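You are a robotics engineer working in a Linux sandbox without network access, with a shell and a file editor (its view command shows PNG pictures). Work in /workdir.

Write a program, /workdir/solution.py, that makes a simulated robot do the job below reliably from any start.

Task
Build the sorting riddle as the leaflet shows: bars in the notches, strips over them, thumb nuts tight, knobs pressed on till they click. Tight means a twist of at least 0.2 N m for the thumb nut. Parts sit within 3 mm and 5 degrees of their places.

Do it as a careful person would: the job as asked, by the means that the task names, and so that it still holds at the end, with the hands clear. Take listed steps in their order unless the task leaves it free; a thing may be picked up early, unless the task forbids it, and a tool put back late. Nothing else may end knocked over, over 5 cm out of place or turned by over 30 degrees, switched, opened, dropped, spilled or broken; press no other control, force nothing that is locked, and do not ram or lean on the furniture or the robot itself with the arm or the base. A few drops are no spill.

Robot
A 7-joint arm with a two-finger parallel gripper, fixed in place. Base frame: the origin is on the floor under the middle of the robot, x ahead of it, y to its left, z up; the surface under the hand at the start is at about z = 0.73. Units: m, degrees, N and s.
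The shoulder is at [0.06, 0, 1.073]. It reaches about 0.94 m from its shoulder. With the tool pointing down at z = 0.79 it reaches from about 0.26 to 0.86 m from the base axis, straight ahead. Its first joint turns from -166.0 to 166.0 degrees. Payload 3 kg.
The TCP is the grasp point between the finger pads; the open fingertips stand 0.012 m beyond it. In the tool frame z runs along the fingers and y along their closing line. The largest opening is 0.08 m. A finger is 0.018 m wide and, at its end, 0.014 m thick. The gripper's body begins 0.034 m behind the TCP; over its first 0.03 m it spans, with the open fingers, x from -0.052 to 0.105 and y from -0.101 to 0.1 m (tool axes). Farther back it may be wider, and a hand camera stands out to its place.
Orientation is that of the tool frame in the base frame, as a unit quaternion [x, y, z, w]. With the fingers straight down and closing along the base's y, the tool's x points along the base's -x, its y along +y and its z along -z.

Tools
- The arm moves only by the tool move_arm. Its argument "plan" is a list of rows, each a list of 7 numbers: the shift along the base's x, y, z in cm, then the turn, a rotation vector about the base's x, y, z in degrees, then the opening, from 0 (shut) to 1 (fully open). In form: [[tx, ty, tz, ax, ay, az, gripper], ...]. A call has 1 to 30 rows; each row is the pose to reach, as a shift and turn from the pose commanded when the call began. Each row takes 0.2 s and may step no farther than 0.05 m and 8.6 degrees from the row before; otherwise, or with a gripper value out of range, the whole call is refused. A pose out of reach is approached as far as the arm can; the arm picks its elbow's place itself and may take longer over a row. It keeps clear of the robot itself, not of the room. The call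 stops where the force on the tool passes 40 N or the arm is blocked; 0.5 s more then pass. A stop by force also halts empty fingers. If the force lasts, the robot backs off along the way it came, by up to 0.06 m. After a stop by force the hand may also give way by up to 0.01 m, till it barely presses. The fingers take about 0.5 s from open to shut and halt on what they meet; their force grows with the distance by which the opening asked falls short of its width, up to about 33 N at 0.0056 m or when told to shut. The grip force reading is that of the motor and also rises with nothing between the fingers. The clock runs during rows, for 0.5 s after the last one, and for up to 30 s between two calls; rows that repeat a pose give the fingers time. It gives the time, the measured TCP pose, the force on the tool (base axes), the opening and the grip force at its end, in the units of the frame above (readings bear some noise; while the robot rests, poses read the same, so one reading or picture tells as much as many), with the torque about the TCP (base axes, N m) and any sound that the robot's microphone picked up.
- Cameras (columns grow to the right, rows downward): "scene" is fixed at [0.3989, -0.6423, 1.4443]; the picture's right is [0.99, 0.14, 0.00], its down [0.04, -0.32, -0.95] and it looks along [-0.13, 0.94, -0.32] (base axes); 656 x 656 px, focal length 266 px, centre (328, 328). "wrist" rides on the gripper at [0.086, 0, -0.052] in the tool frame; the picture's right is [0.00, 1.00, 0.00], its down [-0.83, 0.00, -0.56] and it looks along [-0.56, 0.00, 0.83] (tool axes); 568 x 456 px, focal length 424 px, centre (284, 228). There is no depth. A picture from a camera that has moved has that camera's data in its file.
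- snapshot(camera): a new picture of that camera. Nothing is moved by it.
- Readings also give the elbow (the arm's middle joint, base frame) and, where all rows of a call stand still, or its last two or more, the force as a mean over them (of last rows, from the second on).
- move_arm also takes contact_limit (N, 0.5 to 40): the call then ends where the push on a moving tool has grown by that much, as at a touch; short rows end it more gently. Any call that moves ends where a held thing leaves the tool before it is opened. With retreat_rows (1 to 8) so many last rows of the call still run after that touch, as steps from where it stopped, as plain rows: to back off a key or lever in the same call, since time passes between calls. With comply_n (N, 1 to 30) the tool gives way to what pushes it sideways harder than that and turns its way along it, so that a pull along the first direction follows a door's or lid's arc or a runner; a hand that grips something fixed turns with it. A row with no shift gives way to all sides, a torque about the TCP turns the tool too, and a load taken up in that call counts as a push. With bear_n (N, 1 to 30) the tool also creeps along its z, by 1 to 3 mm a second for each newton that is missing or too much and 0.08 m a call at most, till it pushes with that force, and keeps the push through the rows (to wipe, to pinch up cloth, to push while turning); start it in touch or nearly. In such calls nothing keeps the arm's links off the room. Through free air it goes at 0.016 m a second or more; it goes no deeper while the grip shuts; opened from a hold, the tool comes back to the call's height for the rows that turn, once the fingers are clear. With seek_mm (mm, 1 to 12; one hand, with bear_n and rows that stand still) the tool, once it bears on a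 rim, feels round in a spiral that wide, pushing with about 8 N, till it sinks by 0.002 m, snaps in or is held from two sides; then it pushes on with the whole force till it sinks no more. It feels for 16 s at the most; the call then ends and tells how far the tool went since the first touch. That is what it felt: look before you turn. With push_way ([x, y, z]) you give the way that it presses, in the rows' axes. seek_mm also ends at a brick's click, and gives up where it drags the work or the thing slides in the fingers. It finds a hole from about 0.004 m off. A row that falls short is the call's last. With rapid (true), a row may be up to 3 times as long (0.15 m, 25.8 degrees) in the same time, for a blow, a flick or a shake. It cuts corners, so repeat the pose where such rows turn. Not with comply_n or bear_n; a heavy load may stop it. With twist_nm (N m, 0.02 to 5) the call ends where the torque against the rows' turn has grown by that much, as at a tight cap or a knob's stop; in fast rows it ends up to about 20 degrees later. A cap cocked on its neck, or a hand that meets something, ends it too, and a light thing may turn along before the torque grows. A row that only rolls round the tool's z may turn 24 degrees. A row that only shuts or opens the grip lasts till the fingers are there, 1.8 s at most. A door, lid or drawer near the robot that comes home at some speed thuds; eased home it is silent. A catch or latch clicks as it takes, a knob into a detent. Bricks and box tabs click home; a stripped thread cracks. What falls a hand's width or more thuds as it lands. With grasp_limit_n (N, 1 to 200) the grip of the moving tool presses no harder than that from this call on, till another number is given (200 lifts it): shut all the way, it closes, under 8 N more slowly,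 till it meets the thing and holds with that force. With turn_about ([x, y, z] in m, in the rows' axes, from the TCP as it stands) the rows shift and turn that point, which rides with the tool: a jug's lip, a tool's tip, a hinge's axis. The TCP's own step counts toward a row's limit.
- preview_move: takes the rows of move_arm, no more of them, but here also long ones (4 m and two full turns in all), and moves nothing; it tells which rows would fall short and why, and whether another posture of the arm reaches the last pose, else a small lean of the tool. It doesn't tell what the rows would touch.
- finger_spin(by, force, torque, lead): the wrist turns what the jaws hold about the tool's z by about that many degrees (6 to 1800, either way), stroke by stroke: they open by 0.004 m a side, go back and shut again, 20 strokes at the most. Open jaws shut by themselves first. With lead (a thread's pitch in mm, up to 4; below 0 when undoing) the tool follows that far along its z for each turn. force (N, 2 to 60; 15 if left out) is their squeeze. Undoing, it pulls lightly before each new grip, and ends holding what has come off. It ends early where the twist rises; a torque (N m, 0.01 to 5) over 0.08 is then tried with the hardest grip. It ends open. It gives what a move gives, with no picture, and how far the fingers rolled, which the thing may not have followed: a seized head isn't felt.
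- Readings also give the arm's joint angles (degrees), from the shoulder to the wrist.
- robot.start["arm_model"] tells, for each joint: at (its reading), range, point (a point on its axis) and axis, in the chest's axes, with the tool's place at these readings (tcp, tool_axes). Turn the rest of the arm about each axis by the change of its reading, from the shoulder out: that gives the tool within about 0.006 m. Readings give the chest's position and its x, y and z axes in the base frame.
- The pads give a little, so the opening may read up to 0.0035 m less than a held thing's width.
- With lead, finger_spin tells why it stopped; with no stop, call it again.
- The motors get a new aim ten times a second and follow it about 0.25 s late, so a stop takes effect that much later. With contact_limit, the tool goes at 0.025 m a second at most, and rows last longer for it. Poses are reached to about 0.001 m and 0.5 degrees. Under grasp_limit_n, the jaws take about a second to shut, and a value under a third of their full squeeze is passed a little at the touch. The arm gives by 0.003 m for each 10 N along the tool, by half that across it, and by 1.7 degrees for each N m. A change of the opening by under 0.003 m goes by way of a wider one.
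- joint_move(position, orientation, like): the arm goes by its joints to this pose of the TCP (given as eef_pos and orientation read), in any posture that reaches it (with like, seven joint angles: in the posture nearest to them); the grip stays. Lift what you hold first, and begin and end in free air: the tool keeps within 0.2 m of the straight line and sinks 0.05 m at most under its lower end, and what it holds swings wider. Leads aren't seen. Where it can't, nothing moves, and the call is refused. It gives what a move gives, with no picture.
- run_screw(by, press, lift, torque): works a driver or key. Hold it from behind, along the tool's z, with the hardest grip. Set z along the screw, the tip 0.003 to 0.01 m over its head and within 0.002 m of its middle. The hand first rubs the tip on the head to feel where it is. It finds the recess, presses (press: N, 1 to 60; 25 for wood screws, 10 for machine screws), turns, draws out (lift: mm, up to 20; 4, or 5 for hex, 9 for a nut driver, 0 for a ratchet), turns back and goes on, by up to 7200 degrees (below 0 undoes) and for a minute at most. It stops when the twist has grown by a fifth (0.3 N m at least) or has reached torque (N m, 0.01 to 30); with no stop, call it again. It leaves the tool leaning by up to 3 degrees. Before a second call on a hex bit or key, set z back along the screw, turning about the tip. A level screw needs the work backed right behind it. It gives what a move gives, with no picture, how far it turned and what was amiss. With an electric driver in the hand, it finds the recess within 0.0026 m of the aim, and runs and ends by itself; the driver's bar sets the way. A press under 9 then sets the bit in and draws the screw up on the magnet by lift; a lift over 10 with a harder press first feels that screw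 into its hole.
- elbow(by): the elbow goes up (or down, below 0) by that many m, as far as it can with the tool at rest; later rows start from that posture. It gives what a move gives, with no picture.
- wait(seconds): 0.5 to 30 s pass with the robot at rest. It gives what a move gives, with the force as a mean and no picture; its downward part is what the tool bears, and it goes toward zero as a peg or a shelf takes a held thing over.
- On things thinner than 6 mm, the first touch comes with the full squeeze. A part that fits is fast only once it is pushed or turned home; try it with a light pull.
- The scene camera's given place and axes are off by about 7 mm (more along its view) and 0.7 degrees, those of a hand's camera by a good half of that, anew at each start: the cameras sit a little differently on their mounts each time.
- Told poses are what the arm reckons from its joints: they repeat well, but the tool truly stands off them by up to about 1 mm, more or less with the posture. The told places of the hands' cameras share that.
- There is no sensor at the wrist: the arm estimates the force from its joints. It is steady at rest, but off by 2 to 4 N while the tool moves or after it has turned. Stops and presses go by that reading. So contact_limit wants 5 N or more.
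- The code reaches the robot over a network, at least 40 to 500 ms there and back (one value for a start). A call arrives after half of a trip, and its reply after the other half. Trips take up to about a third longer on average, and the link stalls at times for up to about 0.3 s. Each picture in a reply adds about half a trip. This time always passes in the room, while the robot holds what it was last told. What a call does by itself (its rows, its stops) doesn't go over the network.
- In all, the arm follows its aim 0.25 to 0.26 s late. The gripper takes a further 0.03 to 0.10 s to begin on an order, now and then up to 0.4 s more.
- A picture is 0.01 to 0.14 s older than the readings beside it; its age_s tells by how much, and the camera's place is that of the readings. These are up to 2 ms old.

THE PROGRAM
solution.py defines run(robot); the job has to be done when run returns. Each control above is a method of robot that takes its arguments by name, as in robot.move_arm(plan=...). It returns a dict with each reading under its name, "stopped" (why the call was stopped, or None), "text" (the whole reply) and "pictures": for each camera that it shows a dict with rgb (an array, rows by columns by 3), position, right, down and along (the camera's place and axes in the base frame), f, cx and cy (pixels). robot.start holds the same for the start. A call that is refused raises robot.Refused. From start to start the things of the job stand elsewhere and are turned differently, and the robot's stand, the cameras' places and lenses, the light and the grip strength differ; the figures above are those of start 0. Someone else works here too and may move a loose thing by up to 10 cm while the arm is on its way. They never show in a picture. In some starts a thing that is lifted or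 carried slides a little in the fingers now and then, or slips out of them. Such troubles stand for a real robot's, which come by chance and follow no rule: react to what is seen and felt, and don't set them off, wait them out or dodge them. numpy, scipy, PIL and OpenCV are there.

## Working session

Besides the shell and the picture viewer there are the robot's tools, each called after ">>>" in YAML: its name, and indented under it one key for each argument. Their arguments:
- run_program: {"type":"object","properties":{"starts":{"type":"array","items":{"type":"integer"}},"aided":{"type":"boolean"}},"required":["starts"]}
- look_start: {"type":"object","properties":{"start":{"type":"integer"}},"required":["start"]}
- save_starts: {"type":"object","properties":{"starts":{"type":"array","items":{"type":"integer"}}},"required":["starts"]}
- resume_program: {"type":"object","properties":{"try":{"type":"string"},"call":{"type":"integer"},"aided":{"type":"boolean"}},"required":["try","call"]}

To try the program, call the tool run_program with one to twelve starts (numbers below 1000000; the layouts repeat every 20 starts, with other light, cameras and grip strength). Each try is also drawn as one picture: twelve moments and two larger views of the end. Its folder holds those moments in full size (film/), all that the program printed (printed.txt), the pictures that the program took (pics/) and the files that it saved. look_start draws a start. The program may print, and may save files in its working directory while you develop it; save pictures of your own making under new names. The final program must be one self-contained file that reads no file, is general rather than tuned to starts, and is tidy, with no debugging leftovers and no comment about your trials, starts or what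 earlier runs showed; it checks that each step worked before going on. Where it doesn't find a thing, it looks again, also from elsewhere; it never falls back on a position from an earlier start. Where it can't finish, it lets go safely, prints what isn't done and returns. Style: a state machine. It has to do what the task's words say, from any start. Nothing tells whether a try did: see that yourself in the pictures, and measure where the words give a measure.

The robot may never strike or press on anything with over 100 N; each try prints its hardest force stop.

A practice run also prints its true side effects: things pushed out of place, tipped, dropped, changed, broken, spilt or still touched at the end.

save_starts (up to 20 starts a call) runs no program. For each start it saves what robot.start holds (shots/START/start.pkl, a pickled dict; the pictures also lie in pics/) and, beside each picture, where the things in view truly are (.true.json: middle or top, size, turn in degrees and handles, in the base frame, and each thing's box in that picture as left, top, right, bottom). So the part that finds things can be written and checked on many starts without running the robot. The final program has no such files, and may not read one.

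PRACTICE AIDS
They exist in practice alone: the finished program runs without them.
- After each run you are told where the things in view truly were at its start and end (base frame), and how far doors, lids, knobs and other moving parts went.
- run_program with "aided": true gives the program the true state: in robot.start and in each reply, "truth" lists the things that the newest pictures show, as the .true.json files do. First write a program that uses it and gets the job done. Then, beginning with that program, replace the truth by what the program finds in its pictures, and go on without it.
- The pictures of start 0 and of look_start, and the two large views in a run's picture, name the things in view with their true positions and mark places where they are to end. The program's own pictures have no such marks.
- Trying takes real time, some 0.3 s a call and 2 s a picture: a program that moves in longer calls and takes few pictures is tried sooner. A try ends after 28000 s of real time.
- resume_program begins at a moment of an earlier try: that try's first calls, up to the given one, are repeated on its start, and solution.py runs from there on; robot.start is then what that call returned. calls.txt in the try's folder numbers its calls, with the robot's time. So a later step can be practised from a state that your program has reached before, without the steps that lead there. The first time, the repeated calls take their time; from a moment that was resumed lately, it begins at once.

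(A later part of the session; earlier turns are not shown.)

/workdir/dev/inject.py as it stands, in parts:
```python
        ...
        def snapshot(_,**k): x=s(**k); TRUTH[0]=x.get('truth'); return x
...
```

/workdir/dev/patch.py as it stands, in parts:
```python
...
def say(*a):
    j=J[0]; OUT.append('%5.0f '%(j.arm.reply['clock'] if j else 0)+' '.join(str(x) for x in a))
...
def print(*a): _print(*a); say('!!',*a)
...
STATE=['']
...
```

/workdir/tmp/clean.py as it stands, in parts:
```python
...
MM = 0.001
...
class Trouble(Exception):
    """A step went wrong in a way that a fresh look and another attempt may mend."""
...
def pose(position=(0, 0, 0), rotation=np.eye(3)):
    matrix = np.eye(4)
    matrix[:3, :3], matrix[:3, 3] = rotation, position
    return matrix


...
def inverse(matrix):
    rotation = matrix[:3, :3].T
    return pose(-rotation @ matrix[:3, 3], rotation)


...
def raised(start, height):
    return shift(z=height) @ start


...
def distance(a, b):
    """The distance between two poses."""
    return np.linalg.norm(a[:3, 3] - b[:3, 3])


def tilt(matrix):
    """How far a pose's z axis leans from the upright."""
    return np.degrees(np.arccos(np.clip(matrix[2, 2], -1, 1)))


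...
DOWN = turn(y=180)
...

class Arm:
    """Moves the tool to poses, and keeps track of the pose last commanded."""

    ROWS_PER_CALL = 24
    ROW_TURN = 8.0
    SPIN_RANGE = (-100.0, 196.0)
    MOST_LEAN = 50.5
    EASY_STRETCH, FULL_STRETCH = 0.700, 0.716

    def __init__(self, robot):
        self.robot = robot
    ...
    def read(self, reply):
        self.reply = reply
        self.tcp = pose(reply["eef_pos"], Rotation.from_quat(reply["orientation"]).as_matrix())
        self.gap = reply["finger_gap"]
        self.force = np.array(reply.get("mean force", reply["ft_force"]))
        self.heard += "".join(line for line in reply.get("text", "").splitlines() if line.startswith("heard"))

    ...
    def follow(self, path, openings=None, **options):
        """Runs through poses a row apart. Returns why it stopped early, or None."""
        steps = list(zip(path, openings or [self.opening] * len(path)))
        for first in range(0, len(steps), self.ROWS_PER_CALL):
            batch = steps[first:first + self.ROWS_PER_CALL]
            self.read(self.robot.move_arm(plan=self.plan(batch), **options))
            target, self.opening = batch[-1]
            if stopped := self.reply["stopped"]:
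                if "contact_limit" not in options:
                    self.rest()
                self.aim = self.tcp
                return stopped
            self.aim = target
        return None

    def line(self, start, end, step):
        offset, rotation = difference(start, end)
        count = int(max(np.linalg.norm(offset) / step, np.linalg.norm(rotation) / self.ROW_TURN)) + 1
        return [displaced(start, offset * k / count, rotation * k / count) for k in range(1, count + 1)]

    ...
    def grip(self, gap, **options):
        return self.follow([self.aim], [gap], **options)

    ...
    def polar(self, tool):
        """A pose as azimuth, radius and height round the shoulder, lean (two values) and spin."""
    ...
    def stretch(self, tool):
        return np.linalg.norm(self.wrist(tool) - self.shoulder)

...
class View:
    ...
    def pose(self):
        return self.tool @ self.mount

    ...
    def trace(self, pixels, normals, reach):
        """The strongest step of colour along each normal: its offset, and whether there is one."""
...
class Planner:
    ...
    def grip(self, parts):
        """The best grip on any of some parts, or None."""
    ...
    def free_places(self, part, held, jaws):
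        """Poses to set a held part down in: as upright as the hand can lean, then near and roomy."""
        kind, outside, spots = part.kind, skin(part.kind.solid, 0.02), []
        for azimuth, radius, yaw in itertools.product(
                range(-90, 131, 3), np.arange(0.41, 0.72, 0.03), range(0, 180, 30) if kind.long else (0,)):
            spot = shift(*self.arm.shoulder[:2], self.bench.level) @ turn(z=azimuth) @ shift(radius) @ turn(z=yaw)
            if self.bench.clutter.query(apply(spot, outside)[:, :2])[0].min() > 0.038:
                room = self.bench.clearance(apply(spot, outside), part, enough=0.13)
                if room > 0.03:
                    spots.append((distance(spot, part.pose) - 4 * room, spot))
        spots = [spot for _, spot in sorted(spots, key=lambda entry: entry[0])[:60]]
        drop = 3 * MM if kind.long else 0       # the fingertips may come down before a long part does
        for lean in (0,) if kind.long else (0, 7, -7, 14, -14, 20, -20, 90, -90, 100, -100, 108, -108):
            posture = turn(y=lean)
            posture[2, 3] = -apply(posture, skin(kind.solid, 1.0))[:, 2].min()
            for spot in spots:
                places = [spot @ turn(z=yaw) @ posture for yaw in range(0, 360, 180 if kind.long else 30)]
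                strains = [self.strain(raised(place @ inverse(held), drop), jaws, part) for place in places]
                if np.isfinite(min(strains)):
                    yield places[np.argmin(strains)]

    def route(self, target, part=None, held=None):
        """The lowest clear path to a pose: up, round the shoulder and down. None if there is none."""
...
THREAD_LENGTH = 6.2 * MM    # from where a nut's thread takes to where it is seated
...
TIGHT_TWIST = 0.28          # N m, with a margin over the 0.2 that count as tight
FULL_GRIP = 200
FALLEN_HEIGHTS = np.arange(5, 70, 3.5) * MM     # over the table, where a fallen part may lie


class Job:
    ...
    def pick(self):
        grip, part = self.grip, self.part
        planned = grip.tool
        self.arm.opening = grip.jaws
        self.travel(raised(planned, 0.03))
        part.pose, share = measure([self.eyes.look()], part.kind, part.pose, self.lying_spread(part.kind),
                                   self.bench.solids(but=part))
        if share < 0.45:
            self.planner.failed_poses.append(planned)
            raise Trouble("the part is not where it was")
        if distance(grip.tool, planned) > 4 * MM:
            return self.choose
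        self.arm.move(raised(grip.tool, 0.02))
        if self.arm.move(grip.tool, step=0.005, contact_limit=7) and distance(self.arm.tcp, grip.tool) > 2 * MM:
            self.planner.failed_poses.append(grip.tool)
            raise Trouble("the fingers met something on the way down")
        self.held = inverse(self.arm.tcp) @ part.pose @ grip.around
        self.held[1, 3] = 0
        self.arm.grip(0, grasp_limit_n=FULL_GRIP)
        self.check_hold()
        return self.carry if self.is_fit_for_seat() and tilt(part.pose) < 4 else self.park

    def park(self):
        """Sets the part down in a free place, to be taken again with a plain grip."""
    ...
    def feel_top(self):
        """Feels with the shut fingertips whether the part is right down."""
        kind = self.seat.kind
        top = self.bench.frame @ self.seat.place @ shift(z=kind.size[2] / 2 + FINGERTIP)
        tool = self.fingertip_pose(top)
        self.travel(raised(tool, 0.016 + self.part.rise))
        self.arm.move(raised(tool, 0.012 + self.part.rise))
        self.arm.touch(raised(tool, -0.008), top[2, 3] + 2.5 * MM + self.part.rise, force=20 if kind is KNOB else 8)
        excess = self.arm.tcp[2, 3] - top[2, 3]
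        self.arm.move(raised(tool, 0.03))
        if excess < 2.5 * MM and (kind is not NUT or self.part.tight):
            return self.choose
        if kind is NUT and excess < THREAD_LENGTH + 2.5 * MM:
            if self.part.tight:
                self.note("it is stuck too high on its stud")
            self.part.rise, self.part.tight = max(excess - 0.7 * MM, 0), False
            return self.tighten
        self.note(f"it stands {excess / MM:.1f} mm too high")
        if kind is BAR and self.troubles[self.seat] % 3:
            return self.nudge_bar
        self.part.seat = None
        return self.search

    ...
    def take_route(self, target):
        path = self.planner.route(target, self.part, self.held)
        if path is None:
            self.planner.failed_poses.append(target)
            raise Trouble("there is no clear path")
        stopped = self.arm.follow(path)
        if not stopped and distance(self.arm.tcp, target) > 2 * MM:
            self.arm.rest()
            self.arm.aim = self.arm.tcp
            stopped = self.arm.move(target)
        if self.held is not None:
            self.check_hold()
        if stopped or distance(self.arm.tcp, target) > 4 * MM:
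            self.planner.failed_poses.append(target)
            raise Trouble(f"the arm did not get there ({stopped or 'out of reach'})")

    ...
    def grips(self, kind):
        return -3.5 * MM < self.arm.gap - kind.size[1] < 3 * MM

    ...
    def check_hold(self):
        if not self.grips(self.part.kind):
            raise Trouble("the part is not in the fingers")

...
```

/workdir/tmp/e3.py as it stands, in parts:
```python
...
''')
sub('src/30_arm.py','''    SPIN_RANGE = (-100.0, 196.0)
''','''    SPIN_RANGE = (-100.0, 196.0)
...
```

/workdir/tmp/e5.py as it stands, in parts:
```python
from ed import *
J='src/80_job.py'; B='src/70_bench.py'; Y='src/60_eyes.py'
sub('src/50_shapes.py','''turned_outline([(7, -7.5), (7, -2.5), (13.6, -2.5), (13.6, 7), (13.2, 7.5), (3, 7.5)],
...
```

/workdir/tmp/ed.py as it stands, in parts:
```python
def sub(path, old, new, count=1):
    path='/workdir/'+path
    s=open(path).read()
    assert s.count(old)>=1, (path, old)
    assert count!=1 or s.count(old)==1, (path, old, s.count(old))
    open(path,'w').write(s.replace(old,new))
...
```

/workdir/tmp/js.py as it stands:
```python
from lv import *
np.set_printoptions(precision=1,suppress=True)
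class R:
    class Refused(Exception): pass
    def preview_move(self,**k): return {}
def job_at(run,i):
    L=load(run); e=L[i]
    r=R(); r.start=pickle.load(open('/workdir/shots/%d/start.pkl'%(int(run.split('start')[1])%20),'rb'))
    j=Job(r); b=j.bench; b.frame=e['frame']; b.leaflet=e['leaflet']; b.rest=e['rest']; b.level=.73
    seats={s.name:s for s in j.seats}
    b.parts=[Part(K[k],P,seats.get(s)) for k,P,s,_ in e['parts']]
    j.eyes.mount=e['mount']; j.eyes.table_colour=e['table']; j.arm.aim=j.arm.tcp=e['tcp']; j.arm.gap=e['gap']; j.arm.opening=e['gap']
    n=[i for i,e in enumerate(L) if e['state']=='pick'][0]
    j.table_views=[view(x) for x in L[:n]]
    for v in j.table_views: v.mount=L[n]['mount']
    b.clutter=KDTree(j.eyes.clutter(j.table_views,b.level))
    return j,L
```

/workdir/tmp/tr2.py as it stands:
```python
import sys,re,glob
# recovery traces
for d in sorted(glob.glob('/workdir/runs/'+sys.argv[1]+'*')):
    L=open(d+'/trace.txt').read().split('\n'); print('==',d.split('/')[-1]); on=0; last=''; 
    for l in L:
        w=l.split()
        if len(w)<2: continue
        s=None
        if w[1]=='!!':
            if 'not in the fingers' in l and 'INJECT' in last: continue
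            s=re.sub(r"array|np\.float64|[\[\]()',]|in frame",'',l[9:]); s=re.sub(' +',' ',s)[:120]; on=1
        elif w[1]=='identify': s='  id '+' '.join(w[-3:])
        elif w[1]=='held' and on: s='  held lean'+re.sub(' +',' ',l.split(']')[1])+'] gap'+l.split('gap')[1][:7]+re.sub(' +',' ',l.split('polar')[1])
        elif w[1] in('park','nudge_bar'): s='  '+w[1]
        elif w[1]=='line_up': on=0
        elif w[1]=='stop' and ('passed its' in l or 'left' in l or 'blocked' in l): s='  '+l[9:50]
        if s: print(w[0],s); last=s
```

>>> run_program:
  starts: [90,92,94,95,97,99]
  aided: true

```text
start 90: the program ran to its end; ended at 1771 s after 883 calls; force stops 0; side effects: none; picture: runs/040_start90/film.png
truly, at the start (base frame, m): aluminium bar middle [0.076, 0.66, 0.753], turned 0.0 degrees; aluminium bar middle [0.104, 0.68, 0.753], turned 0.0 degrees; aluminium bar middle [0.132, 0.699, 0.753], turned 0.0 degrees; aluminium bar middle [0.16, 0.718, 0.753], turned 0.0 degrees; aluminium bar middle [0.188, 0.738, 0.753], turned 0.0 degrees; aluminium bar middle [0.216, 0.757, 0.753], turned 0.0 degrees; aluminium bar middle [0.244, 0.777, 0.753], turned 0.0 degrees; clamp strip middle [0.468, 0.362, 0.735], turned 53.0 degrees; clamp strip middle [0.556, 0.124, 0.735], turned 28.0 degrees; thumb nut middle [0.724, 0.462, 0.737], turned -130.0 degrees; thumb nut middle [0.351, 0.279, 0.737], turned -117.0 degrees; thumb nut middle [0.742, 0.375, 0.737], turned 158.0 degrees; thumb nut middle [0.242, 0.476, 0.737], turned 55.0 degrees; red knob middle [0.521, 0.616, 0.747], turned -114.0 degrees; red knob middle [0.567, 0.494, 0.747], turned 43.0 degrees; riddle frame middle [0.38, 0.564, 0.757], turned -45.0 degrees
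truly, at the end (base frame, m): aluminium bar middle [0.422, 0.607, 0.761], turned -135.0 degrees; aluminium bar middle [0.408, 0.592, 0.761], turned -135.0 degrees; aluminium bar middle [0.379, 0.564, 0.761], turned -135.0 degrees; aluminium bar middle [0.365, 0.551, 0.761], turned 45.0 degrees; aluminium bar middle [0.337, 0.521, 0.76], turned 140.0 degrees; aluminium bar middle [0.352, 0.536, 0.761], turned 45.0 degrees; aluminium bar middle [0.393, 0.579, 0.761], turned 45.0 degrees; clamp strip middle [0.45, 0.494, 0.771], turned -135.0 degrees; clamp strip middle [0.309, 0.636, 0.771], turned 45.0 degrees; thumb nut middle [0.39, 0.433, 0.789], turned -134.0 degrees; thumb nut middle [0.248, 0.575, 0.789], turned -29.0 degrees; thumb nut middle [0.369, 0.695, 0.789], turned 47.0 degrees; thumb nut middle [0.51, 0.554, 0.789], turned -104.0 degrees; red knob middle [0.439, 0.624, 0.783], turned -153.0 degrees; red knob middle [0.319, 0.504, 0.783], turned 58.0 degrees; riddle frame middle [0.379, 0.564, 0.757], turned -45.0 degrees
thumb nut 1: the part is not in the fingers
thumb nut 1: the part is not in the fingers
thumb nut 2: the part is not in the fingers
thumb nut 3: the part is not in the fingers
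thumb nut 3: the part is not in the fingers
thumb nut 4: the part is not in the fingers
thumb nut 4: the part is not in the fingers
thumb nut 4: the part is not in the fingers
knob 2: the part is not in the fingers
The riddle is built.
real 2191 s

start 92: the program ran to its end; ended at 780 s after 407 calls; force stops 0; side effects: none; picture: runs/040_start92/film.png
truly, at the start (base frame, m): aluminium bar middle [0.191, 0.578, 0.753], turned 45.0 degrees; aluminium bar middle [0.219, 0.597, 0.753], turned 45.0 degrees; aluminium bar middle [0.248, 0.616, 0.753], turned 45.0 degrees; aluminium bar middle [0.276, 0.635, 0.753], turned 45.0 degrees; aluminium bar middle [0.304, 0.654, 0.753], turned 45.0 degrees; aluminium bar middle [0.333, 0.672, 0.753], turned 45.0 degrees; aluminium bar middle [0.361, 0.691, 0.753], turned 45.0 degrees; clamp strip middle [0.607, 0.342, 0.735], turned 45.0 degrees; clamp strip middle [0.428, 0.256, 0.735], turned 150.0 degrees; thumb nut middle [0.727, 0.233, 0.737], turned -130.0 degrees; thumb nut middle [0.78, 0.312, 0.737], turned 127.0 degrees; thumb nut middle [0.664, 0.142, 0.737], turned 129.0 degrees; thumb nut middle [0.786, 0.224, 0.737], turned -140.0 degrees; red knob middle [0.738, 0.359, 0.747], turned 79.0 degrees; red knob middle [0.594, 0.143, 0.747], turned -119.0 degrees; riddle frame middle [0.486, 0.458, 0.757], turned -45.0 degrees
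truly, at the end (base frame, m): aluminium bar middle [0.458, 0.43, 0.76], turned -2.0 degrees; aluminium bar middle [0.444, 0.416, 0.761], turned -135.0 degrees; aluminium bar middle [0.515, 0.487, 0.76], turned -2.0 degrees; aluminium bar middle [0.5, 0.472, 0.761], turned -135.0 degrees; aluminium bar middle [0.528, 0.501, 0.761], turned 45.0 degrees; aluminium bar middle [0.486, 0.459, 0.76], turned -3.0 degrees; aluminium bar middle [0.472, 0.445, 0.761], turned -135.0 degrees; clamp strip middle [0.557, 0.388, 0.771], turned 45.0 degrees; clamp strip middle [0.416, 0.53, 0.771], turned 45.0 degrees; thumb nut middle [0.767, 0.385, 0.737], turned -112.0 degrees; thumb nut middle [0.78, 0.312, 0.737], turned 127.0 degrees; thumb nut middle [0.355, 0.469, 0.789], turned 46.0 degrees; thumb nut middle [0.786, 0.224, 0.737], turned -140.0 degrees; red knob middle [0.738, 0.359, 0.747], turned 79.0 degrees; red knob middle [0.634, 0.213, 0.747], turned -120.0 degrees; leaflet middle [0.701, 0.616, 0.863], turned -43.0 degrees
clamp strip 1: it stands 2.5 mm too high
thumb nut 1: the part is not in the fingers
thumb nut 2: the part is not in the fingers
thumb nut 2: the part is not where it was
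thumb nut 2: the part is not where it was
Gave up: there is no free place to set the part down. Not done: thumb nut 2, thumb nut 3, thumb nut 4, knob 1, knob 2.
real 1090 s

start 94: the program ran to its end; ended at 1191 s after 582 calls; force stops 0; side effects: none; picture: runs/040_start94/film.png
truly, at the start (base frame, m): aluminium bar middle [0.206, 0.622, 0.753], turned 0.0 degrees; aluminium bar middle [0.239, 0.631, 0.753], turned 0.0 degrees; aluminium bar middle [0.271, 0.641, 0.753], turned 0.0 degrees; aluminium bar middle [0.304, 0.651, 0.753], turned 0.0 degrees; aluminium bar middle [0.337, 0.66, 0.753], turned 0.0 degrees; aluminium bar middle [0.369, 0.67, 0.753], turned 0.0 degrees; aluminium bar middle [0.402, 0.679, 0.753], turned 0.0 degrees; clamp strip middle [0.48, 0.148, 0.735], turned 48.0 degrees; clamp strip middle [0.613, 0.171, 0.735], turned 35.0 degrees; thumb nut middle [0.803, 0.091, 0.737], turned -8.0 degrees; thumb nut middle [0.424, 0.262, 0.737], turned 107.0 degrees; thumb nut middle [0.809, 0.275, 0.737], turned 17.0 degrees; thumb nut middle [0.74, 0.366, 0.737], turned 151.0 degrees; red knob middle [0.657, 0.023, 0.747], turned 104.0 degrees; red knob middle [0.735, 0.173, 0.747], turned 132.0 degrees
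truly, at the end (base frame, m): aluminium bar middle [0.507, 0.408, 0.761], turned 45.0 degrees; aluminium bar middle [0.522, 0.422, 0.761], turned 45.0 degrees; aluminium bar middle [0.535, 0.437, 0.761], turned 45.0 degrees; aluminium bar middle [0.479, 0.38, 0.761], turned 45.0 degrees; aluminium bar middle [0.493, 0.394, 0.761], turned 45.0 degrees; aluminium bar middle [0.55, 0.451, 0.761], turned 45.0 degrees; aluminium bar middle [0.564, 0.464, 0.761], turned 45.0 degrees; clamp strip middle [0.45, 0.494, 0.771], turned -135.0 degrees; clamp strip middle [0.592, 0.353, 0.771], turned -135.0 degrees; thumb nut middle [0.652, 0.412, 0.789], turned -87.0 degrees; thumb nut middle [0.39, 0.433, 0.789], turned 74.0 degrees; thumb nut middle [0.532, 0.292, 0.789], turned -75.0 degrees; thumb nut middle [0.51, 0.553, 0.789], turned -149.0 degrees; red knob middle [0.461, 0.362, 0.783], turned 149.0 degrees; red knob middle [0.581, 0.483, 0.783], turned 163.0 degrees; riddle frame middle [0.521, 0.423, 0.757], turned -45.0 degrees
thumb nut 1: the part is not in the fingers
thumb nut 2: the part is not in the fingers
thumb nut 3: the part is not in the fingers
thumb nut 4: the part is not in the fingers
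The riddle is built.
real 1528 s

start 95: the program ran to its end; ended at 1207 s after 537 calls; force stops 0; side effects: none; picture: runs/040_start95/film.png
truly, at the start (base frame, m): aluminium bar middle [0.305, 0.574, 0.753], turned 0.0 degrees; aluminium bar middle [0.329, 0.598, 0.753], turned 0.0 degrees; aluminium bar middle [0.354, 0.622, 0.753], turned 0.0 degrees; aluminium bar middle [0.378, 0.645, 0.753], turned 0.0 degrees; aluminium bar middle [0.403, 0.669, 0.753], turned 0.0 degrees; aluminium bar middle [0.427, 0.693, 0.753], turned 0.0 degrees; aluminium bar middle [0.452, 0.716, 0.753], turned 0.0 degrees; clamp strip middle [0.335, 0.281, 0.735], turned -46.0 degrees; clamp strip middle [0.582, 0.188, 0.735], turned -138.0 degrees; thumb nut middle [0.75, 0.344, 0.737], turned -104.0 degrees; thumb nut middle [0.478, 0.022, 0.737], turned -175.0 degrees; thumb nut middle [0.722, 0.436, 0.737], turned -36.0 degrees; thumb nut middle [0.821, 0.007, 0.737], turned -26.0 degrees; red knob middle [0.733, 0.102, 0.747], turned 104.0 degrees; red knob middle [0.675, 0.037, 0.747], turned -50.0 degrees; riddle frame middle [0.557, 0.388, 0.757], turned -45.0 degrees
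truly, at the end (base frame, m): aluminium bar middle [0.572, 0.402, 0.761], turned 45.0 degrees; aluminium bar middle [0.557, 0.389, 0.761], turned -135.0 degrees; aluminium bar middle [0.543, 0.374, 0.761], turned -135.0 degrees; aluminium bar middle [0.529, 0.36, 0.761], turned 45.0 degrees; aluminium bar middle [0.586, 0.416, 0.761], turned -135.0 degrees; aluminium bar middle [0.6, 0.431, 0.761], turned -135.0 degrees; aluminium bar middle [0.515, 0.346, 0.76], turned -135.0 degrees; clamp strip middle [0.487, 0.459, 0.771], turned 45.0 degrees; clamp strip middle [0.628, 0.317, 0.771], turned 45.0 degrees; thumb nut middle [0.547, 0.519, 0.789], turned 74.0 degrees; thumb nut middle [0.427, 0.399, 0.789], turned 119.0 degrees; thumb nut middle [0.706, 0.476, 0.737], turned 81.0 degrees; red knob middle [0.675, 0.037, 0.747], turned -50.0 degrees; leaflet middle [0.798, 0.612, 0.863], turned -51.0 degrees; riddle frame middle [0.557, 0.388, 0.757], turned -45.0 degrees; bar rest middle [0.378, 0.645, 0.741], turned -46.0 degrees
thumb nut 1: the part is not where it was
thumb nut 1: the part is not in the fingers
thumb nut 2: the part is not in the fingers
thumb nut 3: the part is not in the fingers
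thumb nut 3: no grip is in reach and clear
thumb nut 3: no grip is in reach and clear
thumb nut 4: the part is not in the fingers
Gave up: there is no free place to set the part down. Not done: thumb nut 4, knob 1, knob 2.
real 1510 s

start 97: the program ran to its end; ended at 1343 s after 668 calls; force stops 0; side effects: none; picture: runs/040_start97/film.png
truly, at the start (base frame, m): aluminium bar middle [0.457, 0.217, 0.753], turned 0.0 degrees; aluminium bar middle [0.49, 0.209, 0.753], turned 0.0 degrees; aluminium bar middle [0.524, 0.201, 0.753], turned 0.0 degrees; aluminium bar middle [0.557, 0.193, 0.753], turned 0.0 degrees; aluminium bar middle [0.59, 0.186, 0.753], turned 0.0 degrees; aluminium bar middle [0.623, 0.178, 0.753], turned 0.0 degrees; aluminium bar middle [0.656, 0.17, 0.753], turned 0.0 degrees; clamp strip middle [0.364, -0.18, 0.735], turned 141.0 degrees; clamp strip middle [0.567, -0.282, 0.735], turned 7.0 degrees; thumb nut middle [0.453, -0.45, 0.737], turned 90.0 degrees; thumb nut middle [0.453, -0.371, 0.737], turned 49.0 degrees; thumb nut middle [0.589, -0.374, 0.737], turned 130.0 degrees; thumb nut middle [0.67, -0.398, 0.737], turned 104.0 degrees; red knob middle [0.625, -0.53, 0.747], turned 14.0 degrees; red knob middle [0.603, -0.471, 0.747], turned 165.0 degrees; bar rest middle [0.557, 0.193, 0.741], turned -103.0 degrees
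truly, at the end (base frame, m): aluminium bar middle [0.599, -0.07, 0.76], turned 108.0 degrees; aluminium bar middle [0.619, -0.07, 0.761], turned 180.0 degrees; aluminium bar middle [0.679, -0.069, 0.761], turned 0.0 degrees; aluminium bar middle [0.659, -0.07, 0.761], turned 0.0 degrees; aluminium bar middle [0.639, -0.069, 0.761], turned 0.0 degrees; aluminium bar middle [0.579, -0.07, 0.761], turned -180.0 degrees; aluminium bar middle [0.559, -0.069, 0.761], turned -180.0 degrees; clamp strip middle [0.619, 0.03, 0.771], turned 180.0 degrees; clamp strip middle [0.619, -0.17, 0.771], turned 0.0 degrees; thumb nut middle [0.704, -0.169, 0.789], turned 29.0 degrees; thumb nut middle [0.534, 0.031, 0.789], turned 43.0 degrees; thumb nut middle [0.534, -0.169, 0.789], turned 37.0 degrees; red knob middle [0.704, -0.069, 0.783], turned 59.0 degrees; red knob middle [0.534, -0.069, 0.783], turned 8.0 degrees; riddle frame middle [0.619, -0.069, 0.757], turned -90.0 degrees; leaflet middle [0.902, -0.171, 0.863], turned -108.0 degrees
thumb nut 1: the part is not in the fingers
thumb nut 2: the part is not in the fingers
thumb nut 3: the part is not in the fingers
thumb nut 3: the fingers met something on the way down
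thumb nut 4: the part is not in the fingers
knob 1: the part is not in the fingers
The riddle is built.
real 1756 s

start 99: the program ran to its end; ended at 1449 s after 667 calls; force stops 0; side effects: none; picture: runs/040_start99/film.png
truly, at the start (base frame, m): aluminium bar middle [0.227, 0.452, 0.753], turned 0.0 degrees; aluminium bar middle [0.239, 0.484, 0.753], turned 0.0 degrees; aluminium bar middle [0.25, 0.516, 0.753], turned 0.0 degrees; aluminium bar middle [0.262, 0.548, 0.753], turned 0.0 degrees; aluminium bar middle [0.274, 0.58, 0.753], turned 0.0 degrees; aluminium bar middle [0.286, 0.612, 0.753], turned 0.0 degrees; aluminium bar middle [0.297, 0.644, 0.753], turned 0.0 degrees; clamp strip middle [0.829, 0.036, 0.735], turned 25.0 degrees; clamp strip middle [0.802, 0.324, 0.735], turned 157.0 degrees; thumb nut middle [0.641, 0.205, 0.737], turned 77.0 degrees; thumb nut middle [0.711, 0.467, 0.737], turned 109.0 degrees; thumb nut middle [0.789, 0.223, 0.737], turned -154.0 degrees; thumb nut middle [0.712, 0.24, 0.737], turned 40.0 degrees; red knob middle [0.539, 0.185, 0.747], turned 145.0 degrees; red knob middle [0.721, 0.059, 0.747], turned 56.0 degrees
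truly, at the end (base frame, m): aluminium bar middle [0.494, 0.395, 0.761], turned -135.0 degrees; aluminium bar middle [0.48, 0.381, 0.76], turned 167.0 degrees; aluminium bar middle [0.508, 0.41, 0.761], turned 45.0 degrees; aluminium bar middle [0.551, 0.452, 0.76], turned 150.0 degrees; aluminium bar middle [0.536, 0.438, 0.761], turned -135.0 degrees; aluminium bar middle [0.522, 0.423, 0.761], turned -135.0 degrees; aluminium bar middle [0.565, 0.466, 0.761], turned -135.0 degrees; clamp strip middle [0.452, 0.494, 0.771], turned -135.0 degrees; clamp strip middle [0.592, 0.353, 0.771], turned 45.0 degrees; thumb nut middle [0.391, 0.434, 0.789], turned 31.0 degrees; thumb nut middle [0.533, 0.293, 0.789], turned 91.0 degrees; thumb nut middle [0.512, 0.554, 0.789], turned -15.0 degrees; red knob middle [0.462, 0.364, 0.783], turned 174.0 degrees; red knob middle [0.582, 0.484, 0.783], turned 15.0 degrees; riddle frame middle [0.522, 0.424, 0.757], turned -45.0 degrees; leaflet middle [0.686, 0.704, 0.863], turned -49.0 degrees
thumb nut 1: the part is not in the fingers
thumb nut 2: the part is not in the fingers
thumb nut 3: the part is not in the fingers
thumb nut 4: the part is not in the fingers
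knob 2: the part is not in the fingers
The riddle is built.
real 1816 s
```

```bash
cd /workdir && for s in 92 95; do tail -12 runs/040_start$s/trace.txt | cut -c1-170; echo; done; grep -B9 -A14 "too high" runs/040_start92/trace.txt | cut -c1-140; python3 tmp/tr2.py 040_start90 | grep -v " id " | cut -c1-120
```

```text
  726    identify thumb nut v74 n3 [768.2 385.  737.4] tilt 180 0.89
  726    identify thumb nut v74 n3 [767.5 340.2 800.9] tilt 75 0.32
  726    identify thumb nut v74 n3 [781.1 312.5 737.4] tilt 3 0.91
  726    identify thumb nut v74 n3 [726.3 407.2 803.7] tilt 129 0.30
  726 !!  examine v74 tilt 180 in frame [-251.1 -147.4    7.3] [('err', array([1.2, 1. , 0.4]), 'tilt', 180)]
  726 pick thumb nut 2 t1043
  766    fit thumb nut v75 n1 [ 0.6 -0.  -0.4] [ 0.  -0.1 -0. ] 0.83
  770    held [-2.   0.   8.4] [ -0.2 155.2   0.2] gap 0.0269 26.8 polar [ 28.6   3.5 -24.6 187.2] stretch 0.662
  770 park thumb nut 2 t1068
  770 park thumb nut 2 t1074
  777    stop r 2: touch [] [767.2 384.9 746.2] F [ 0.3 -0.2  0.9] gap 0.0269
  780 !! Gave up: there is no free place to set the part down. Not done: thumb nut 2, thumb nut 3, thumb nut 4, knob 1, knob 2.

 1161    identify thumb nut v96 n3 [707.  475.5 736.5] tilt 180 0.95
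 1161    identify thumb nut v96 n3 [716.8 434.1 800. ] tilt 53 0.38
 1161    identify thumb nut v96 n3 [729.4 493.1 794.1] tilt 118 0.50
 1161    identify thumb nut v96 n3 [669.6 497.8 799.5] tilt 69 0.40
 1161 !!  examine v96 tilt 180 in frame [ -42.9 -168.     6.3] [('err', array([-0. , -0.5, -0.5]), 'tilt', 180)]
 1161 pick thumb nut 4 t1484
 1196    fit thumb nut v97 n1 [ 0.1  0.4 -0.2] [ 0. -0. -0.] 0.93
 1201    held [0.6 0.  8.7] [   0.4 -170.2    0.2] gap 0.027 35.8 polar [36.3  3.1 -9.5 17.4] stretch 0.695
 1201 park thumb nut 4 t1503
 1201 park thumb nut 4 t1504
 1204    stop r 2: touch [] [706.8 474.6 745.1] F [-1.3  0.7  0. ] gap 0.027
 1207 !! Gave up: there is no free place to set the part down. Not done: thumb nut 4, knob 1, knob 2.

  346    frame [0.1 0.8 0.1] 0.08
  350 lay_strip clamp strip 1 t411
  353    lowered to -0.4 F [1.4 1.1 3.2]
  356 check_seat clamp strip 1 t420
  357    frame [ 0.1  0.  -0.4] -0.08
  357    fit clamp strip v40 n1 [-2.  -0.1 -0.1] [ 0.   0.  -0.3] 0.92
  357 feel_top clamp strip 1 t421
  362    stop r 9: touch [] [415.9 529.8 789.3] F [0.7 0.1 1.1] gap 0.0
  364    stop r 6: touch [] [415.6 529.5 789.3] F [-0.1 -0.1  0.2] gap 0.0
  365 !! clamp strip 1: it stands 2.5 mm too high
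  365 search clamp strip 1 t439
  402    identify clamp strip v45 n3 [416.3 529.7 770. ] tilt 1 1.00
  402    identify clamp strip v45 n3 [416.3 529.7 770. ] tilt 1 1.00
  402 !!  examine v45 tilt 1 in frame [99.8 -0.5 40.2] [('err', array([ 0.3,  0.7, -1. ]), 'tilt', 0)]
  402 feel_top clamp strip 1 t491
  419    stop r 9: touch [] [415.4 529.7 789.2] F [0.6 0.  0.3] gap 0.0
  420 pick clamp strip 2 t509
  424    fit clamp strip v46 n1 [-0.7 -0.4 -0.3] [-0.  -0.1  0.1] 0.99
  428    held [-29.   0.  10.] [-0.1  0.   0. ] gap 0.023 26.8 polar [ 32.5  -0.3  -0.2 192.2] stretch 0.598
  428 carry clamp strip 2 t518
  430 line_up clamp strip 2 t521
  431    fit clamp strip v47 n1 [ 0.4 -0.2 -0. ] [-0.  -0.1 -0.1] 0.83
  431    fit clamp strip v47 n1 [-0.9 -0.4  0.5] [-0.   6.  -0.3] 0.65
  431    fit clamp strip v47 n1 [ 1.3 -0.3 -1.2] [ 0.   3.3 -1.6] 0.52
== 040_start90
424 INJECT thumb nut 1 14 18
461  examine v50 tilt 179 25.6 129.9 6.5 err 0.1 -0.2 -0.3 tilt 180
501   held lean [ 0.1 134.9 -0.2] gap 0.0252 [ 66.8 -15.1 -43.2 161.6] stretch 0.397
501   park
532 unwind -47.3 -12.4 121.5 -> 76.9 6.8 2.7
556  examine v57 tilt 90 122.6 295.6 12.2 err 0.5 0.5 -0.6 tilt 90
577   held lean [ 0.4 39.7 -0.3] gap 0.0252 [ 87.5 -42.5 -26.2 118.1] stretch 0.348
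577   park
608 unwind -52.6 -10.7 127.9 -> 78.3 6.8 1.2
632  examine v64 tilt 0 131.6 246.6 6.7 err -0.4 0.6 -0.1 tilt 0
670   held lean [ 0.2 -0.1 0. ] gap 0.0252 [ 83.6 0.1 -0.2 126.5] stretch 0.414
672   stop r 8: the held thing left the tool; t
674 thumb nut 1: the part is not in the fingers
704  examine v70 tilt 180 77.5 230.2 6.7 err 0.7 0.1 -0.1 tilt 180
738   held lean [ 0.1 130.2 0. ] gap 0.0252 [ 77.6 -44.5 -23.1 117.3] stretch 0.378
738   park
768 unwind -52.2 -10.9 127.4 -> 77.3 7.0 2.3
791  examine v77 tilt 90 122.4 295.8 11.8 err 0.5 0.2 -1. tilt 90
812   held lean [ 0.3 40.1 0.3] gap 0.0252 [ 87.5 -42.7 -24.7 119.6] stretch 0.350
812   park
844 unwind -52.3 -10.9 127.6 -> 72.7 7.1 7.2
868  examine v84 tilt 0 122.7 294. 7.1 err 0.6 0.7 0.3 tilt 0
906   held lean [-0.1 0.3 -0.1] gap 0.0252 [ 86.5 0.3 0.2 117.7] stretch 0.375
932 INJECT thumb nut 2 8 12
968  examine v92 tilt 19 -12.4 45.2 41. err 0.2 0.2 -0.8 tilt 21
999   held lean [-0.2 0. 0. ] gap 0.0268 [ 60.5 -5.3 -18.6 162.2] stretch 0.467
999   park
1040  examine v99 tilt 0 13.6 259.5 6.7 err 0.1 0.3 -0.1 tilt 0
1072   held lean [ 0.2 -0.2 0.4] gap 0.0264 [ 72. -0.1 -0.1 116.5] stretch 0.343
1102 INJECT thumb nut 3 6 10
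1138  examine v108 tilt 0 -313.7 -136.6 7.2 err 0.5 -0.6 0.3 tilt 0
1174   held lean [-0.1 0.2 0. ] gap 0.0252 [ 34.5 0.3 -0. 160.8] stretch 0.697
1176   stop r 8: the held thing left the tool; t
1177 thumb nut 3: the part is not in the fingers
1209  examine v114 tilt 0 -316.2 -135.5 7. err 0.4 -0.1 0.1 tilt 0
1242   held lean [ 0. 0.1 -0.4] gap 0.0268 [ 34.3 0. 0.1 173.1] stretch 0.696
1271   park
1291 INJECT thumb nut 4 nasty 16 20
1330  examine v124 tilt 180 -205.6 95. 6.8 err 0.7 0.4 0. tilt 180
1355 thumb nut 4: the part is not in the fingers
1375 unwind -33.3 36.8 89.0 -> 34.3 7.0 0.9
1398  examine v130 tilt 180 -205.6 95.1 6.7 err 0.6 0.2 -0.2 tilt 180
1420 thumb nut 4: the part is not in the fingers
1440 unwind -33.4 28.5 83.4 -> 33.2 6.9 2.1
1464  examine v136 tilt 180 -211.1 95.5 6.6 
1495   held lean [ 0.4 130.4 0.5] gap 0.0252 [ 40.6 4.4 -49.6 184.6] stretch 0.404
1495   park
1525 unwind -42.0 28.9 84.0 -> 27.0 7.0 -0.2
1548  examine v143 tilt 90 -285.6 106.5 12.2 err 0.3 -0.3 -0.7 tilt 90
1567   held lean [ 0.1 40.3 0.2] gap 0.0252 [ 33.3 -44.1 -22.6 120.3] stretch 0.433
1567   park
1610  examine v150 tilt 0 -283.6 105.4 7.1 err 0.6 -0.1 0.3 tilt 0
1638   held lean [0. 0.2 0.1] gap 0.0256 [ 32.8 0.1 0.1 114.2] stretch 0.459
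1695 INJECT knob 2 3 7
1730  examine v161 tilt 0 -64.6 -138.7 16.1 err 0.7 0.1 -0.7 tilt 0
1748   held lean [-0.2 0.1 0.2] gap 0.0264 [ 53.1 -0.2 0.1 165.1] stretch 0.691
1770 The riddle is built.
```

```bash
cd /workdir && python3 - <<'E'
import glob,re,collections,numpy as np
D=collections.defaultdict(list); nom={'bar':777,'clamp':787,'thumb':802.3,'knob':811.3}
for d in glob.glob('runs/039*')+glob.glob('runs/040*')+glob.glob('runs/038*'):
    L=open(d+'/trace.txt').read().split('\n')
    for i,l in enumerate(L):
        w=l.split()
        if len(w)>2 and w[1]=='feel_top' and 'touch' in L[i+1]:
            z=float(re.findall(r'\[([^\]]+)\] F',L[i+1])[0].split()[-1]); D[w[2]].append(z-nom[w[2]])
for k,v in D.items(): print(k,len(v),np.percentile(v,[0,5,50,95,100]).round(1))
E
awk '$1>=1330 && $1<=1425' runs/040_start90/trace.txt | grep -v identify | cut -c1-150 | head -24
```

```text
bar 147 [-0.7 -0.4  0.6  1.6  1.9]
clamp 43 [-0.3  0.4  1.2  2.3  2.4]
thumb 41 [-0.5 -0.1  0.9  1.2  1.3]
knob 28 [-0.4  0.3  1.1  1.9  2.4]
 1330 !!  examine v124 tilt 180 in frame [-205.6   95.     6.8] [('err', array([0.7, 0.4, 0. ]), 'tilt', 180)]
 1330 pick thumb nut 4 t1720
 1352    fit thumb nut v125 n1 [ 0.8  0.2 -0.1] [ 0. -0. -0.] 0.84
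 1355 !! thumb nut 4: the part is not in the fingers
 1355 recover thumb nut 4 t1741
 1358 search thumb nut 4 t1743
 1375 !! unwind [-33.3, 36.8, 89.0] -> [34.3, 7.0, 0.9]
 1398 !!  examine v130 tilt 180 in frame [-205.6   95.1    6.7] [('err', array([ 0.6,  0.2, -0.2]), 'tilt', 180)]
 1398 pick thumb nut 4 t1792
 1417    fit thumb nut v131 n1 [-0.1  0.4 -0.1] [-0.  0.  0.] 0.82
 1420 !! thumb nut 4: the part is not in the fingers
 1420 recover thumb nut 4 t1805
 1423 search thumb nut 4 t1807
```

```bash
cd /workdir/tmp && cat > c90.py <<'E'
from js import *
for i in (125,131,137):
    j,L=job_at('040_start90',i); e=L[i]
    k=[n for n,p in enumerate(e['parts']) if p[3]][0]; part=j.bench.parts[k]
    tool=raised(e['tcp'],-.03); h=inverse(tool)@part.pose
    print(i,'nut in tool',h[:3,3]*1000,'tilt',tilt(DOWN@h),'polar',j.arm.polar(tool)[[0,3,4,5]],'y.z %.2f'%tool[2,1],'%.3f'%j.arm.stretch(tool),e['joints'],'tcp z %.1f'%(tool[2,3]*1000),e['gap'])
E
python3 c90.py; grep -n "" ../runs/040_start90/calls.txt | awk -F: '{print}' | grep -E " 13(4[89]|5[0-9])(\.| )" | cut -c1-220 | head -12
```

```text
125 nut in tool [-4.5  0.9  9. ] tilt 129.75504517241416 polar [ 41.5   0.2 -50.4 180.1] y.z -0.00 0.408 [-39.4, 72.6, 61.6, 136.7, -162.8, 43.5, -82.6] tcp z 746.2 0.038
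131 nut in tool [-4.6 -0.7  8.9] tilt 130.0400157334515 polar [ 41.3  -1.6 -50.1 177.5] y.z -0.01 0.407 [-35.8, 66.8, 60.5, 136.9, -161.9, 44.0, -74.7] tcp z 746.1 0.038
137 nut in tool [-4.5 -0.9  9.9] tilt 129.96175868166867 polar [ 40.6   4.1 -50.  184.6] y.z -0.00 0.405 [-42.1, 74.9, 61.6, 135.6, -162.7, 39.0, -88.7] tcp z 746.6 0.038
672:672 1350.3 s move_arm
673:673 1351.5 s wait
674:674 1351.6 s snapshot
675:675 1352.7 s move_arm
676:676 1353.7 s move_arm
677:677 1354.8 s move_arm
678:678 1355.6 s move_arm
679:679 1356.7 s move_arm
680:680 1357.8 s move_arm
```

```bash
cd /workdir && sed -n 675,679p runs/040_start90/calls.txt && cat > solution.py <<'E'
def run(robot):
    s=robot.start
    print(s['clock'],s['eef_pos'],s['finger_gap'],s['grip_force'],s['ft_force'],s.get('stopped'))
    for k in range(2):
        r=robot.move_arm(plan=[[0,0,0,0,0,0,0]],grasp_limit_n=200)
        print(r['clock'],r['eef_pos'],r['finger_gap'],r['grip_force'],r['ft_force'],r['stopped'])
        r=robot.wait(seconds=1); print(r['finger_gap'],r['grip_force'])
    robot.snapshot(camera='wrist')
E
```

```text
675 1352.7 s move_arm
676 1353.7 s move_arm
677 1354.8 s move_arm
678 1355.6 s move_arm
679 1356.7 s move_arm
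```

>>> resume_program:
  try: "040_start90"
  call: 676

```text
start 90: the program ran to its end; ended at 1359 s after 5 calls; force stops 0; side effects: none; picture: runs/041_start90/film.png
truly, at the start (base frame, m): aluminium bar middle [0.076, 0.66, 0.753], turned 0.0 degrees; aluminium bar middle [0.104, 0.68, 0.753], turned 0.0 degrees; aluminium bar middle [0.132, 0.699, 0.753], turned 0.0 degrees; aluminium bar middle [0.16, 0.718, 0.753], turned 0.0 degrees; aluminium bar middle [0.188, 0.738, 0.753], turned 0.0 degrees; aluminium bar middle [0.216, 0.757, 0.753], turned 0.0 degrees; aluminium bar middle [0.244, 0.777, 0.753], turned 0.0 degrees; clamp strip middle [0.468, 0.362, 0.735], turned 53.0 degrees; clamp strip middle [0.556, 0.124, 0.735], turned 28.0 degrees; thumb nut middle [0.724, 0.462, 0.737], turned -130.0 degrees; thumb nut middle [0.351, 0.279, 0.737], turned -117.0 degrees; thumb nut middle [0.742, 0.375, 0.737], turned 158.0 degrees; thumb nut middle [0.242, 0.476, 0.737], turned 55.0 degrees; red knob middle [0.521, 0.616, 0.747], turned -114.0 degrees; red knob middle [0.567, 0.494, 0.747], turned 43.0 degrees; riddle frame middle [0.38, 0.564, 0.757], turned -45.0 degrees
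truly, at the end (base frame, m): aluminium bar middle [0.422, 0.607, 0.761], turned -135.0 degrees; aluminium bar middle [0.408, 0.592, 0.761], turned -135.0 degrees; aluminium bar middle [0.38, 0.565, 0.761], turned -135.0 degrees; aluminium bar middle [0.365, 0.551, 0.761], turned -135.0 degrees; aluminium bar middle [0.338, 0.521, 0.76], turned -90.0 degrees; aluminium bar middle [0.352, 0.536, 0.761], turned 45.0 degrees; aluminium bar middle [0.394, 0.579, 0.761], turned -135.0 degrees; clamp strip middle [0.451, 0.494, 0.771], turned -135.0 degrees; clamp strip middle [0.309, 0.635, 0.771], turned 45.0 degrees; thumb nut middle [0.458, 0.351, 0.737], turned -102.0 degrees; thumb nut middle [0.249, 0.575, 0.789], turned -29.0 degrees; thumb nut middle [0.369, 0.695, 0.789], turned 47.0 degrees; thumb nut middle [0.511, 0.554, 0.789], turned -104.0 degrees; red knob middle [0.521, 0.616, 0.747], turned -114.0 degrees; red knob middle [0.567, 0.494, 0.747], turned 43.0 degrees; riddle frame middle [0.38, 0.564, 0.757], turned -45.0 degrees
1353.7 [0.4554, 0.3485, 0.7629] 0.038 0.0 [0.2, 0.0, -0.3] None
1354.8 [0.4553, 0.3485, 0.7629] 0.0 33.8 [0.2, 0.0, -0.4] None
0.0 34.2
1357.3 [0.4553, 0.3485, 0.7629] 0.0 34.2 [0.2, 0.1, -0.4] None
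0.0 33.9
```

```bash
cd /workdir && cat > solution.py <<'E'
def run(robot):
    print([k for k in robot.start if k not in('pictures',)]); print(robot.start['text'][:400])
    r=robot.move_arm(plan=[[0,0,-.4*k,0,0,0,.475] for k in (1,2,3,4)],contact_limit=7)
    print([k for k in r]); print(r['text'][:700])
    r=robot.move_arm(plan=[[0,0,1,0,0,0,.475]]); print(r['eef_pos'])
    r=robot.move_arm(plan=[[0,0,-.4*k,0,0,0,.475] for k in (1,2,3,4,5,6)])
    print(r['text'][:330],r['eef_pos'])
    r=robot.move_arm(plan=[[0,0,1,0,0,0,.475]]); print(r['eef_pos'])
E
```

```text
(no output)
```

>>> resume_program:
  try: "040_start90"
  call: 676

```text
start 90: the program ran to its end; ended at 1358 s after 4 calls; force stops 0; side effects: none; picture: runs/042_start90/film.png
truly, at the start (base frame, m): aluminium bar middle [0.076, 0.66, 0.753], turned 0.0 degrees; aluminium bar middle [0.104, 0.68, 0.753], turned 0.0 degrees; aluminium bar middle [0.132, 0.699, 0.753], turned 0.0 degrees; aluminium bar middle [0.16, 0.718, 0.753], turned 0.0 degrees; aluminium bar middle [0.188, 0.738, 0.753], turned 0.0 degrees; aluminium bar middle [0.216, 0.757, 0.753], turned 0.0 degrees; aluminium bar middle [0.244, 0.777, 0.753], turned 0.0 degrees; clamp strip middle [0.468, 0.362, 0.735], turned 53.0 degrees; clamp strip middle [0.556, 0.124, 0.735], turned 28.0 degrees; thumb nut middle [0.724, 0.462, 0.737], turned -130.0 degrees; thumb nut middle [0.351, 0.279, 0.737], turned -117.0 degrees; thumb nut middle [0.742, 0.375, 0.737], turned 158.0 degrees; thumb nut middle [0.242, 0.476, 0.737], turned 55.0 degrees; red knob middle [0.521, 0.616, 0.747], turned -114.0 degrees; red knob middle [0.567, 0.494, 0.747], turned 43.0 degrees; riddle frame middle [0.38,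 0.564, 0.757], turned -45.0 degrees
truly, at the end (base frame, m): aluminium bar middle [0.422, 0.607, 0.761], turned -135.0 degrees; aluminium bar middle [0.408, 0.592, 0.761], turned -135.0 degrees; aluminium bar middle [0.38, 0.565, 0.761], turned -135.0 degrees; aluminium bar middle [0.365, 0.551, 0.761], turned -135.0 degrees; aluminium bar middle [0.338, 0.521, 0.76], turned -90.0 degrees; aluminium bar middle [0.352, 0.536, 0.761], turned 45.0 degrees; aluminium bar middle [0.394, 0.579, 0.761], turned -135.0 degrees; clamp strip middle [0.451, 0.494, 0.771], turned -135.0 degrees; clamp strip middle [0.309, 0.635, 0.771], turned 45.0 degrees; thumb nut middle [0.458, 0.351, 0.737], turned -102.0 degrees; thumb nut middle [0.249, 0.575, 0.789], turned -29.0 degrees; thumb nut middle [0.369, 0.695, 0.789], turned 47.0 degrees; thumb nut middle [0.511, 0.554, 0.789], turned -104.0 degrees; red knob middle [0.521, 0.616, 0.747], turned -114.0 degrees; red knob middle [0.567, 0.494, 0.747], turned 43.0 degrees; riddle frame middle [0.38, 0.564, 0.757], turned -45.0 degrees
['stopped', 'text', 'clock', 'eef_pos', 'orientation', 'ft_force', 'wrist_torque', 'finger_gap', 'grip_force', 'joint angles', 'elbow', 'out of reach, approached as far as the arm can', "joints allow a turn about the tool's z of", 'chest position', 'chest axes', 'arm_model']
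clock: 1353.7
eef_pos: [0.4554, 0.3485, 0.7629]
orientation: [0.847, 0.321, 0.394, -0.153]
ft_force: [0.2, 0.0, -0.3]
wrist_torque: [-0.01, -0.01, 0.07]
finger_gap: 0.038
grip_force: 0.0
joint angles: [-43.9, 82.6, 61.5, 136.3, -163.7, 45.8, -92.5]
elbow: [0.3401, -0.168, 1.075]
out of reach, approached as far as the arm can: row 2 (row 2: joint 5 at its end (1 is at the shoulder); short by 0.005 
['stopped', 'text', 'clock', 'eef_pos', 'orientation', 'ft_force', 'wrist_torque', 'finger_gap', 'grip_force', 'joint angles', 'elbow', 'out of reach, approached as far as the arm can', "joints allow a turn about the tool's z of", 'chest position', 'chest axes', 'pictures']
clock: 1354.8
eef_pos: [0.4561, 0.3488, 0.7591]
orientation: [0.847, 0.322, 0.394, -0.153]
ft_force: [-0.7, -0.6, 0.2]
wrist_torque: [0.03, 0.0, 0.0]
finger_gap: 0.038
grip_force: 0.1
joint angles: [-44.5, 84.5, 61.3, 136.0, -164.1, 46.2, -94.0]
elbow: [0.3381, -0.172, 1.0639]
out of reach, approached as far as the arm can: row 2 (row 2: joint 5 at its end (1 is at the shoulder); short by 0.005 m and 0.0 degrees)
joints allow a turn about the tool's z of: [220.0, -120.0]
chest position: [0.0002, 0.0, 1.0731]
chest axes: [[1.0, 0.0, 0.0], [0.0, 1.0, 0.0], [0.0, 0.0, 1.0]]
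[0.456, 0.349, 0.7691]
clock: 1357.1
eef_pos: [0.456, 0.3493, 0.7578]
orientation: [0.848, 0.324, 0.393, -0.15]
ft_force: [-0.4, 0.0, 0.0]
wrist_torque: [-0.05, -0.06, -0.12]
finger_gap: 0.038
grip_force: 0.1
joint angles: [-44.2, 84.3, 61.2, 135.9, -163.8, 46.5, -94.3]
elbow: [0.339, -0.1698, 1.065]
out of reach, approached as far as the arm can: row [0.456, 0.3493, 0.7578]
[0.4559, 0.3492, 0.7676]
```

```bash
cd /workdir && python3 - <<'E'
import sys; sys.path.insert(0,'tmp')
from ed import *
J='src/80_job.py'; A='src/30_arm.py'
sub(A,'''            target, self.opening = batch[-1]
            if stopped := self.reply["stopped"]:
''','''            target, self.opening = batch[-1]
            if stopped := self.reply["stopped"] or self.shortfall(target):
''')
sub(A,'''    def line(self, start, end, step):''','''    def shortfall(self, target):
        """OUT_OF_REACH if the last call ended well short of a pose because the joints could go no farther."""
        told = any(key.startswith(OUT_OF_REACH) for key in self.reply)
        return OUT_OF_REACH if told and distance(self.tcp, target) > 4 * MM else None

    def line(self, start, end, step):''')
sub(A,'''

class Arm:''','''OUT_OF_REACH = "out of reach"


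class Arm:''')
sub(J,'''        path = self.planner.route(target, self.part, self.held)
        if path is None:
            self.planner.failed_poses.append(target)
            raise Trouble("there is no clear path")
        stopped = self.arm.follow(path)
''','''        for _ in range(2):
            path = self.planner.route(target, self.part, self.held)
            stopped = self.arm.follow(path) if path else "no clear path"
            if stopped != OUT_OF_REACH:
                break
''')
sub(J,'''({stopped or 'out of reach'})''','''({stopped or OUT_OF_REACH})''')
sub(J,'''            raise Trouble("the fingers met something on the way down")''','''            raise Trouble("the fingers did not get down to the part")''')
sub(J,'''        self.arm.grip(0, grasp_limit_n=FULL_GRIP)
        self.check_hold()
''','''        self.arm.grip(0, grasp_limit_n=FULL_GRIP)
        if not self.grips(part.kind):
            self.planner.failed_poses.append(grip.tool)
            raise Trouble("the fingers did not take hold")
''')
sub(J,'''top[2, 3] + 2.5 * MM + self.part.rise''','''top[2, 3] + LEEWAY + self.part.rise''')
sub(J,'''        if excess < 2.5 * MM and''','''        if excess < LEEWAY and''')
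sub(J,'''excess < THREAD_LENGTH + 2.5 * MM:''','''excess < THREAD_LENGTH + LEEWAY:''')
sub(J,'''FULL_GRIP = 200
''','''FULL_GRIP = 200
LEEWAY = 3 * MM             # how much too high a fitted part may feel
''')
sub('src/70_bench.py','90, -90, 100, -100, 108, -108):','90, -90, 100, -100, 108, -108, 180):')
E
cat >> dev/patch.py <<'E'
_sf=Arm.shortfall
def sf(self,target):
    r=_sf(self,target)
    if r: say('!! short',STATE[0],'%.0f'%(distance(self.tcp,target)*1000),[v for k,v in self.reply.items() if k.startswith(OUT_OF_REACH)][0][:110])
    return r
Arm.shortfall=sf
E
grep -n -B3 -A3 '^OUT_OF_REACH' src/30_arm.py; cd tmp; cat ../src/*.py > clean.py; cat > c92.py <<'E'
from js import *
for run,i in (('040_start92',75),('040_start95',97)):
    j,L=job_at(run,i); e=L[i]
    k=[n for n,p in enumerate(e['parts']) if p[3]][0]; part=j.part=j.bench.parts[k]
    g=j.planner.grip([part]); j.arm.aim=j.arm.tcp=g.tool; held=inverse(g.tool)@part.pose@g.around; j.arm.gap=.027; j.arm.opening=0
    for p in itertools.islice(j.planner.free_places(part,held,.034),3):
        ok=bool(j.planner.route(raised(p@inverse(held),.03),part,held)); old=part.pose; part.pose=p; g2=j.planner.grip([part]); part.pose=old
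        print(run,p[:3,3]*1000,round(tilt(p)),ok,'next grip lean',round(tilt(DOWN@inverse(g2.tool)@p)))
E
python3 c92.py
```

```text
21-               ((-50, -50, -108), (50, 50, -160)),
22-               ((-60, -60, -170), (60, 60, -260))), 25 * MM)])
23-WRIST_SKIN = 0.075 * unit(skin(boxes(((-1, -1, -1), (1, 1, 1))), 0.4 * MM))
24:OUT_OF_REACH = "out of reach"
25-
26-
27-class Arm:
040_start92 [653.8 264.3 744.7] 108 True next grip lean 66
040_start92 [736.3  71.  744.7] 108 True next grip lean 85
040_start92 [766.1  74.1 744.7] 108 True next grip lean 85
040_start95 [735.2 219.4 737.5] 180 True next grip lean 130
040_start95 [449.8 126.7 737.5] 180 True next grip lean 130
040_start95 [455.9 106.1 737.5] 180 True next grip lean 130
```

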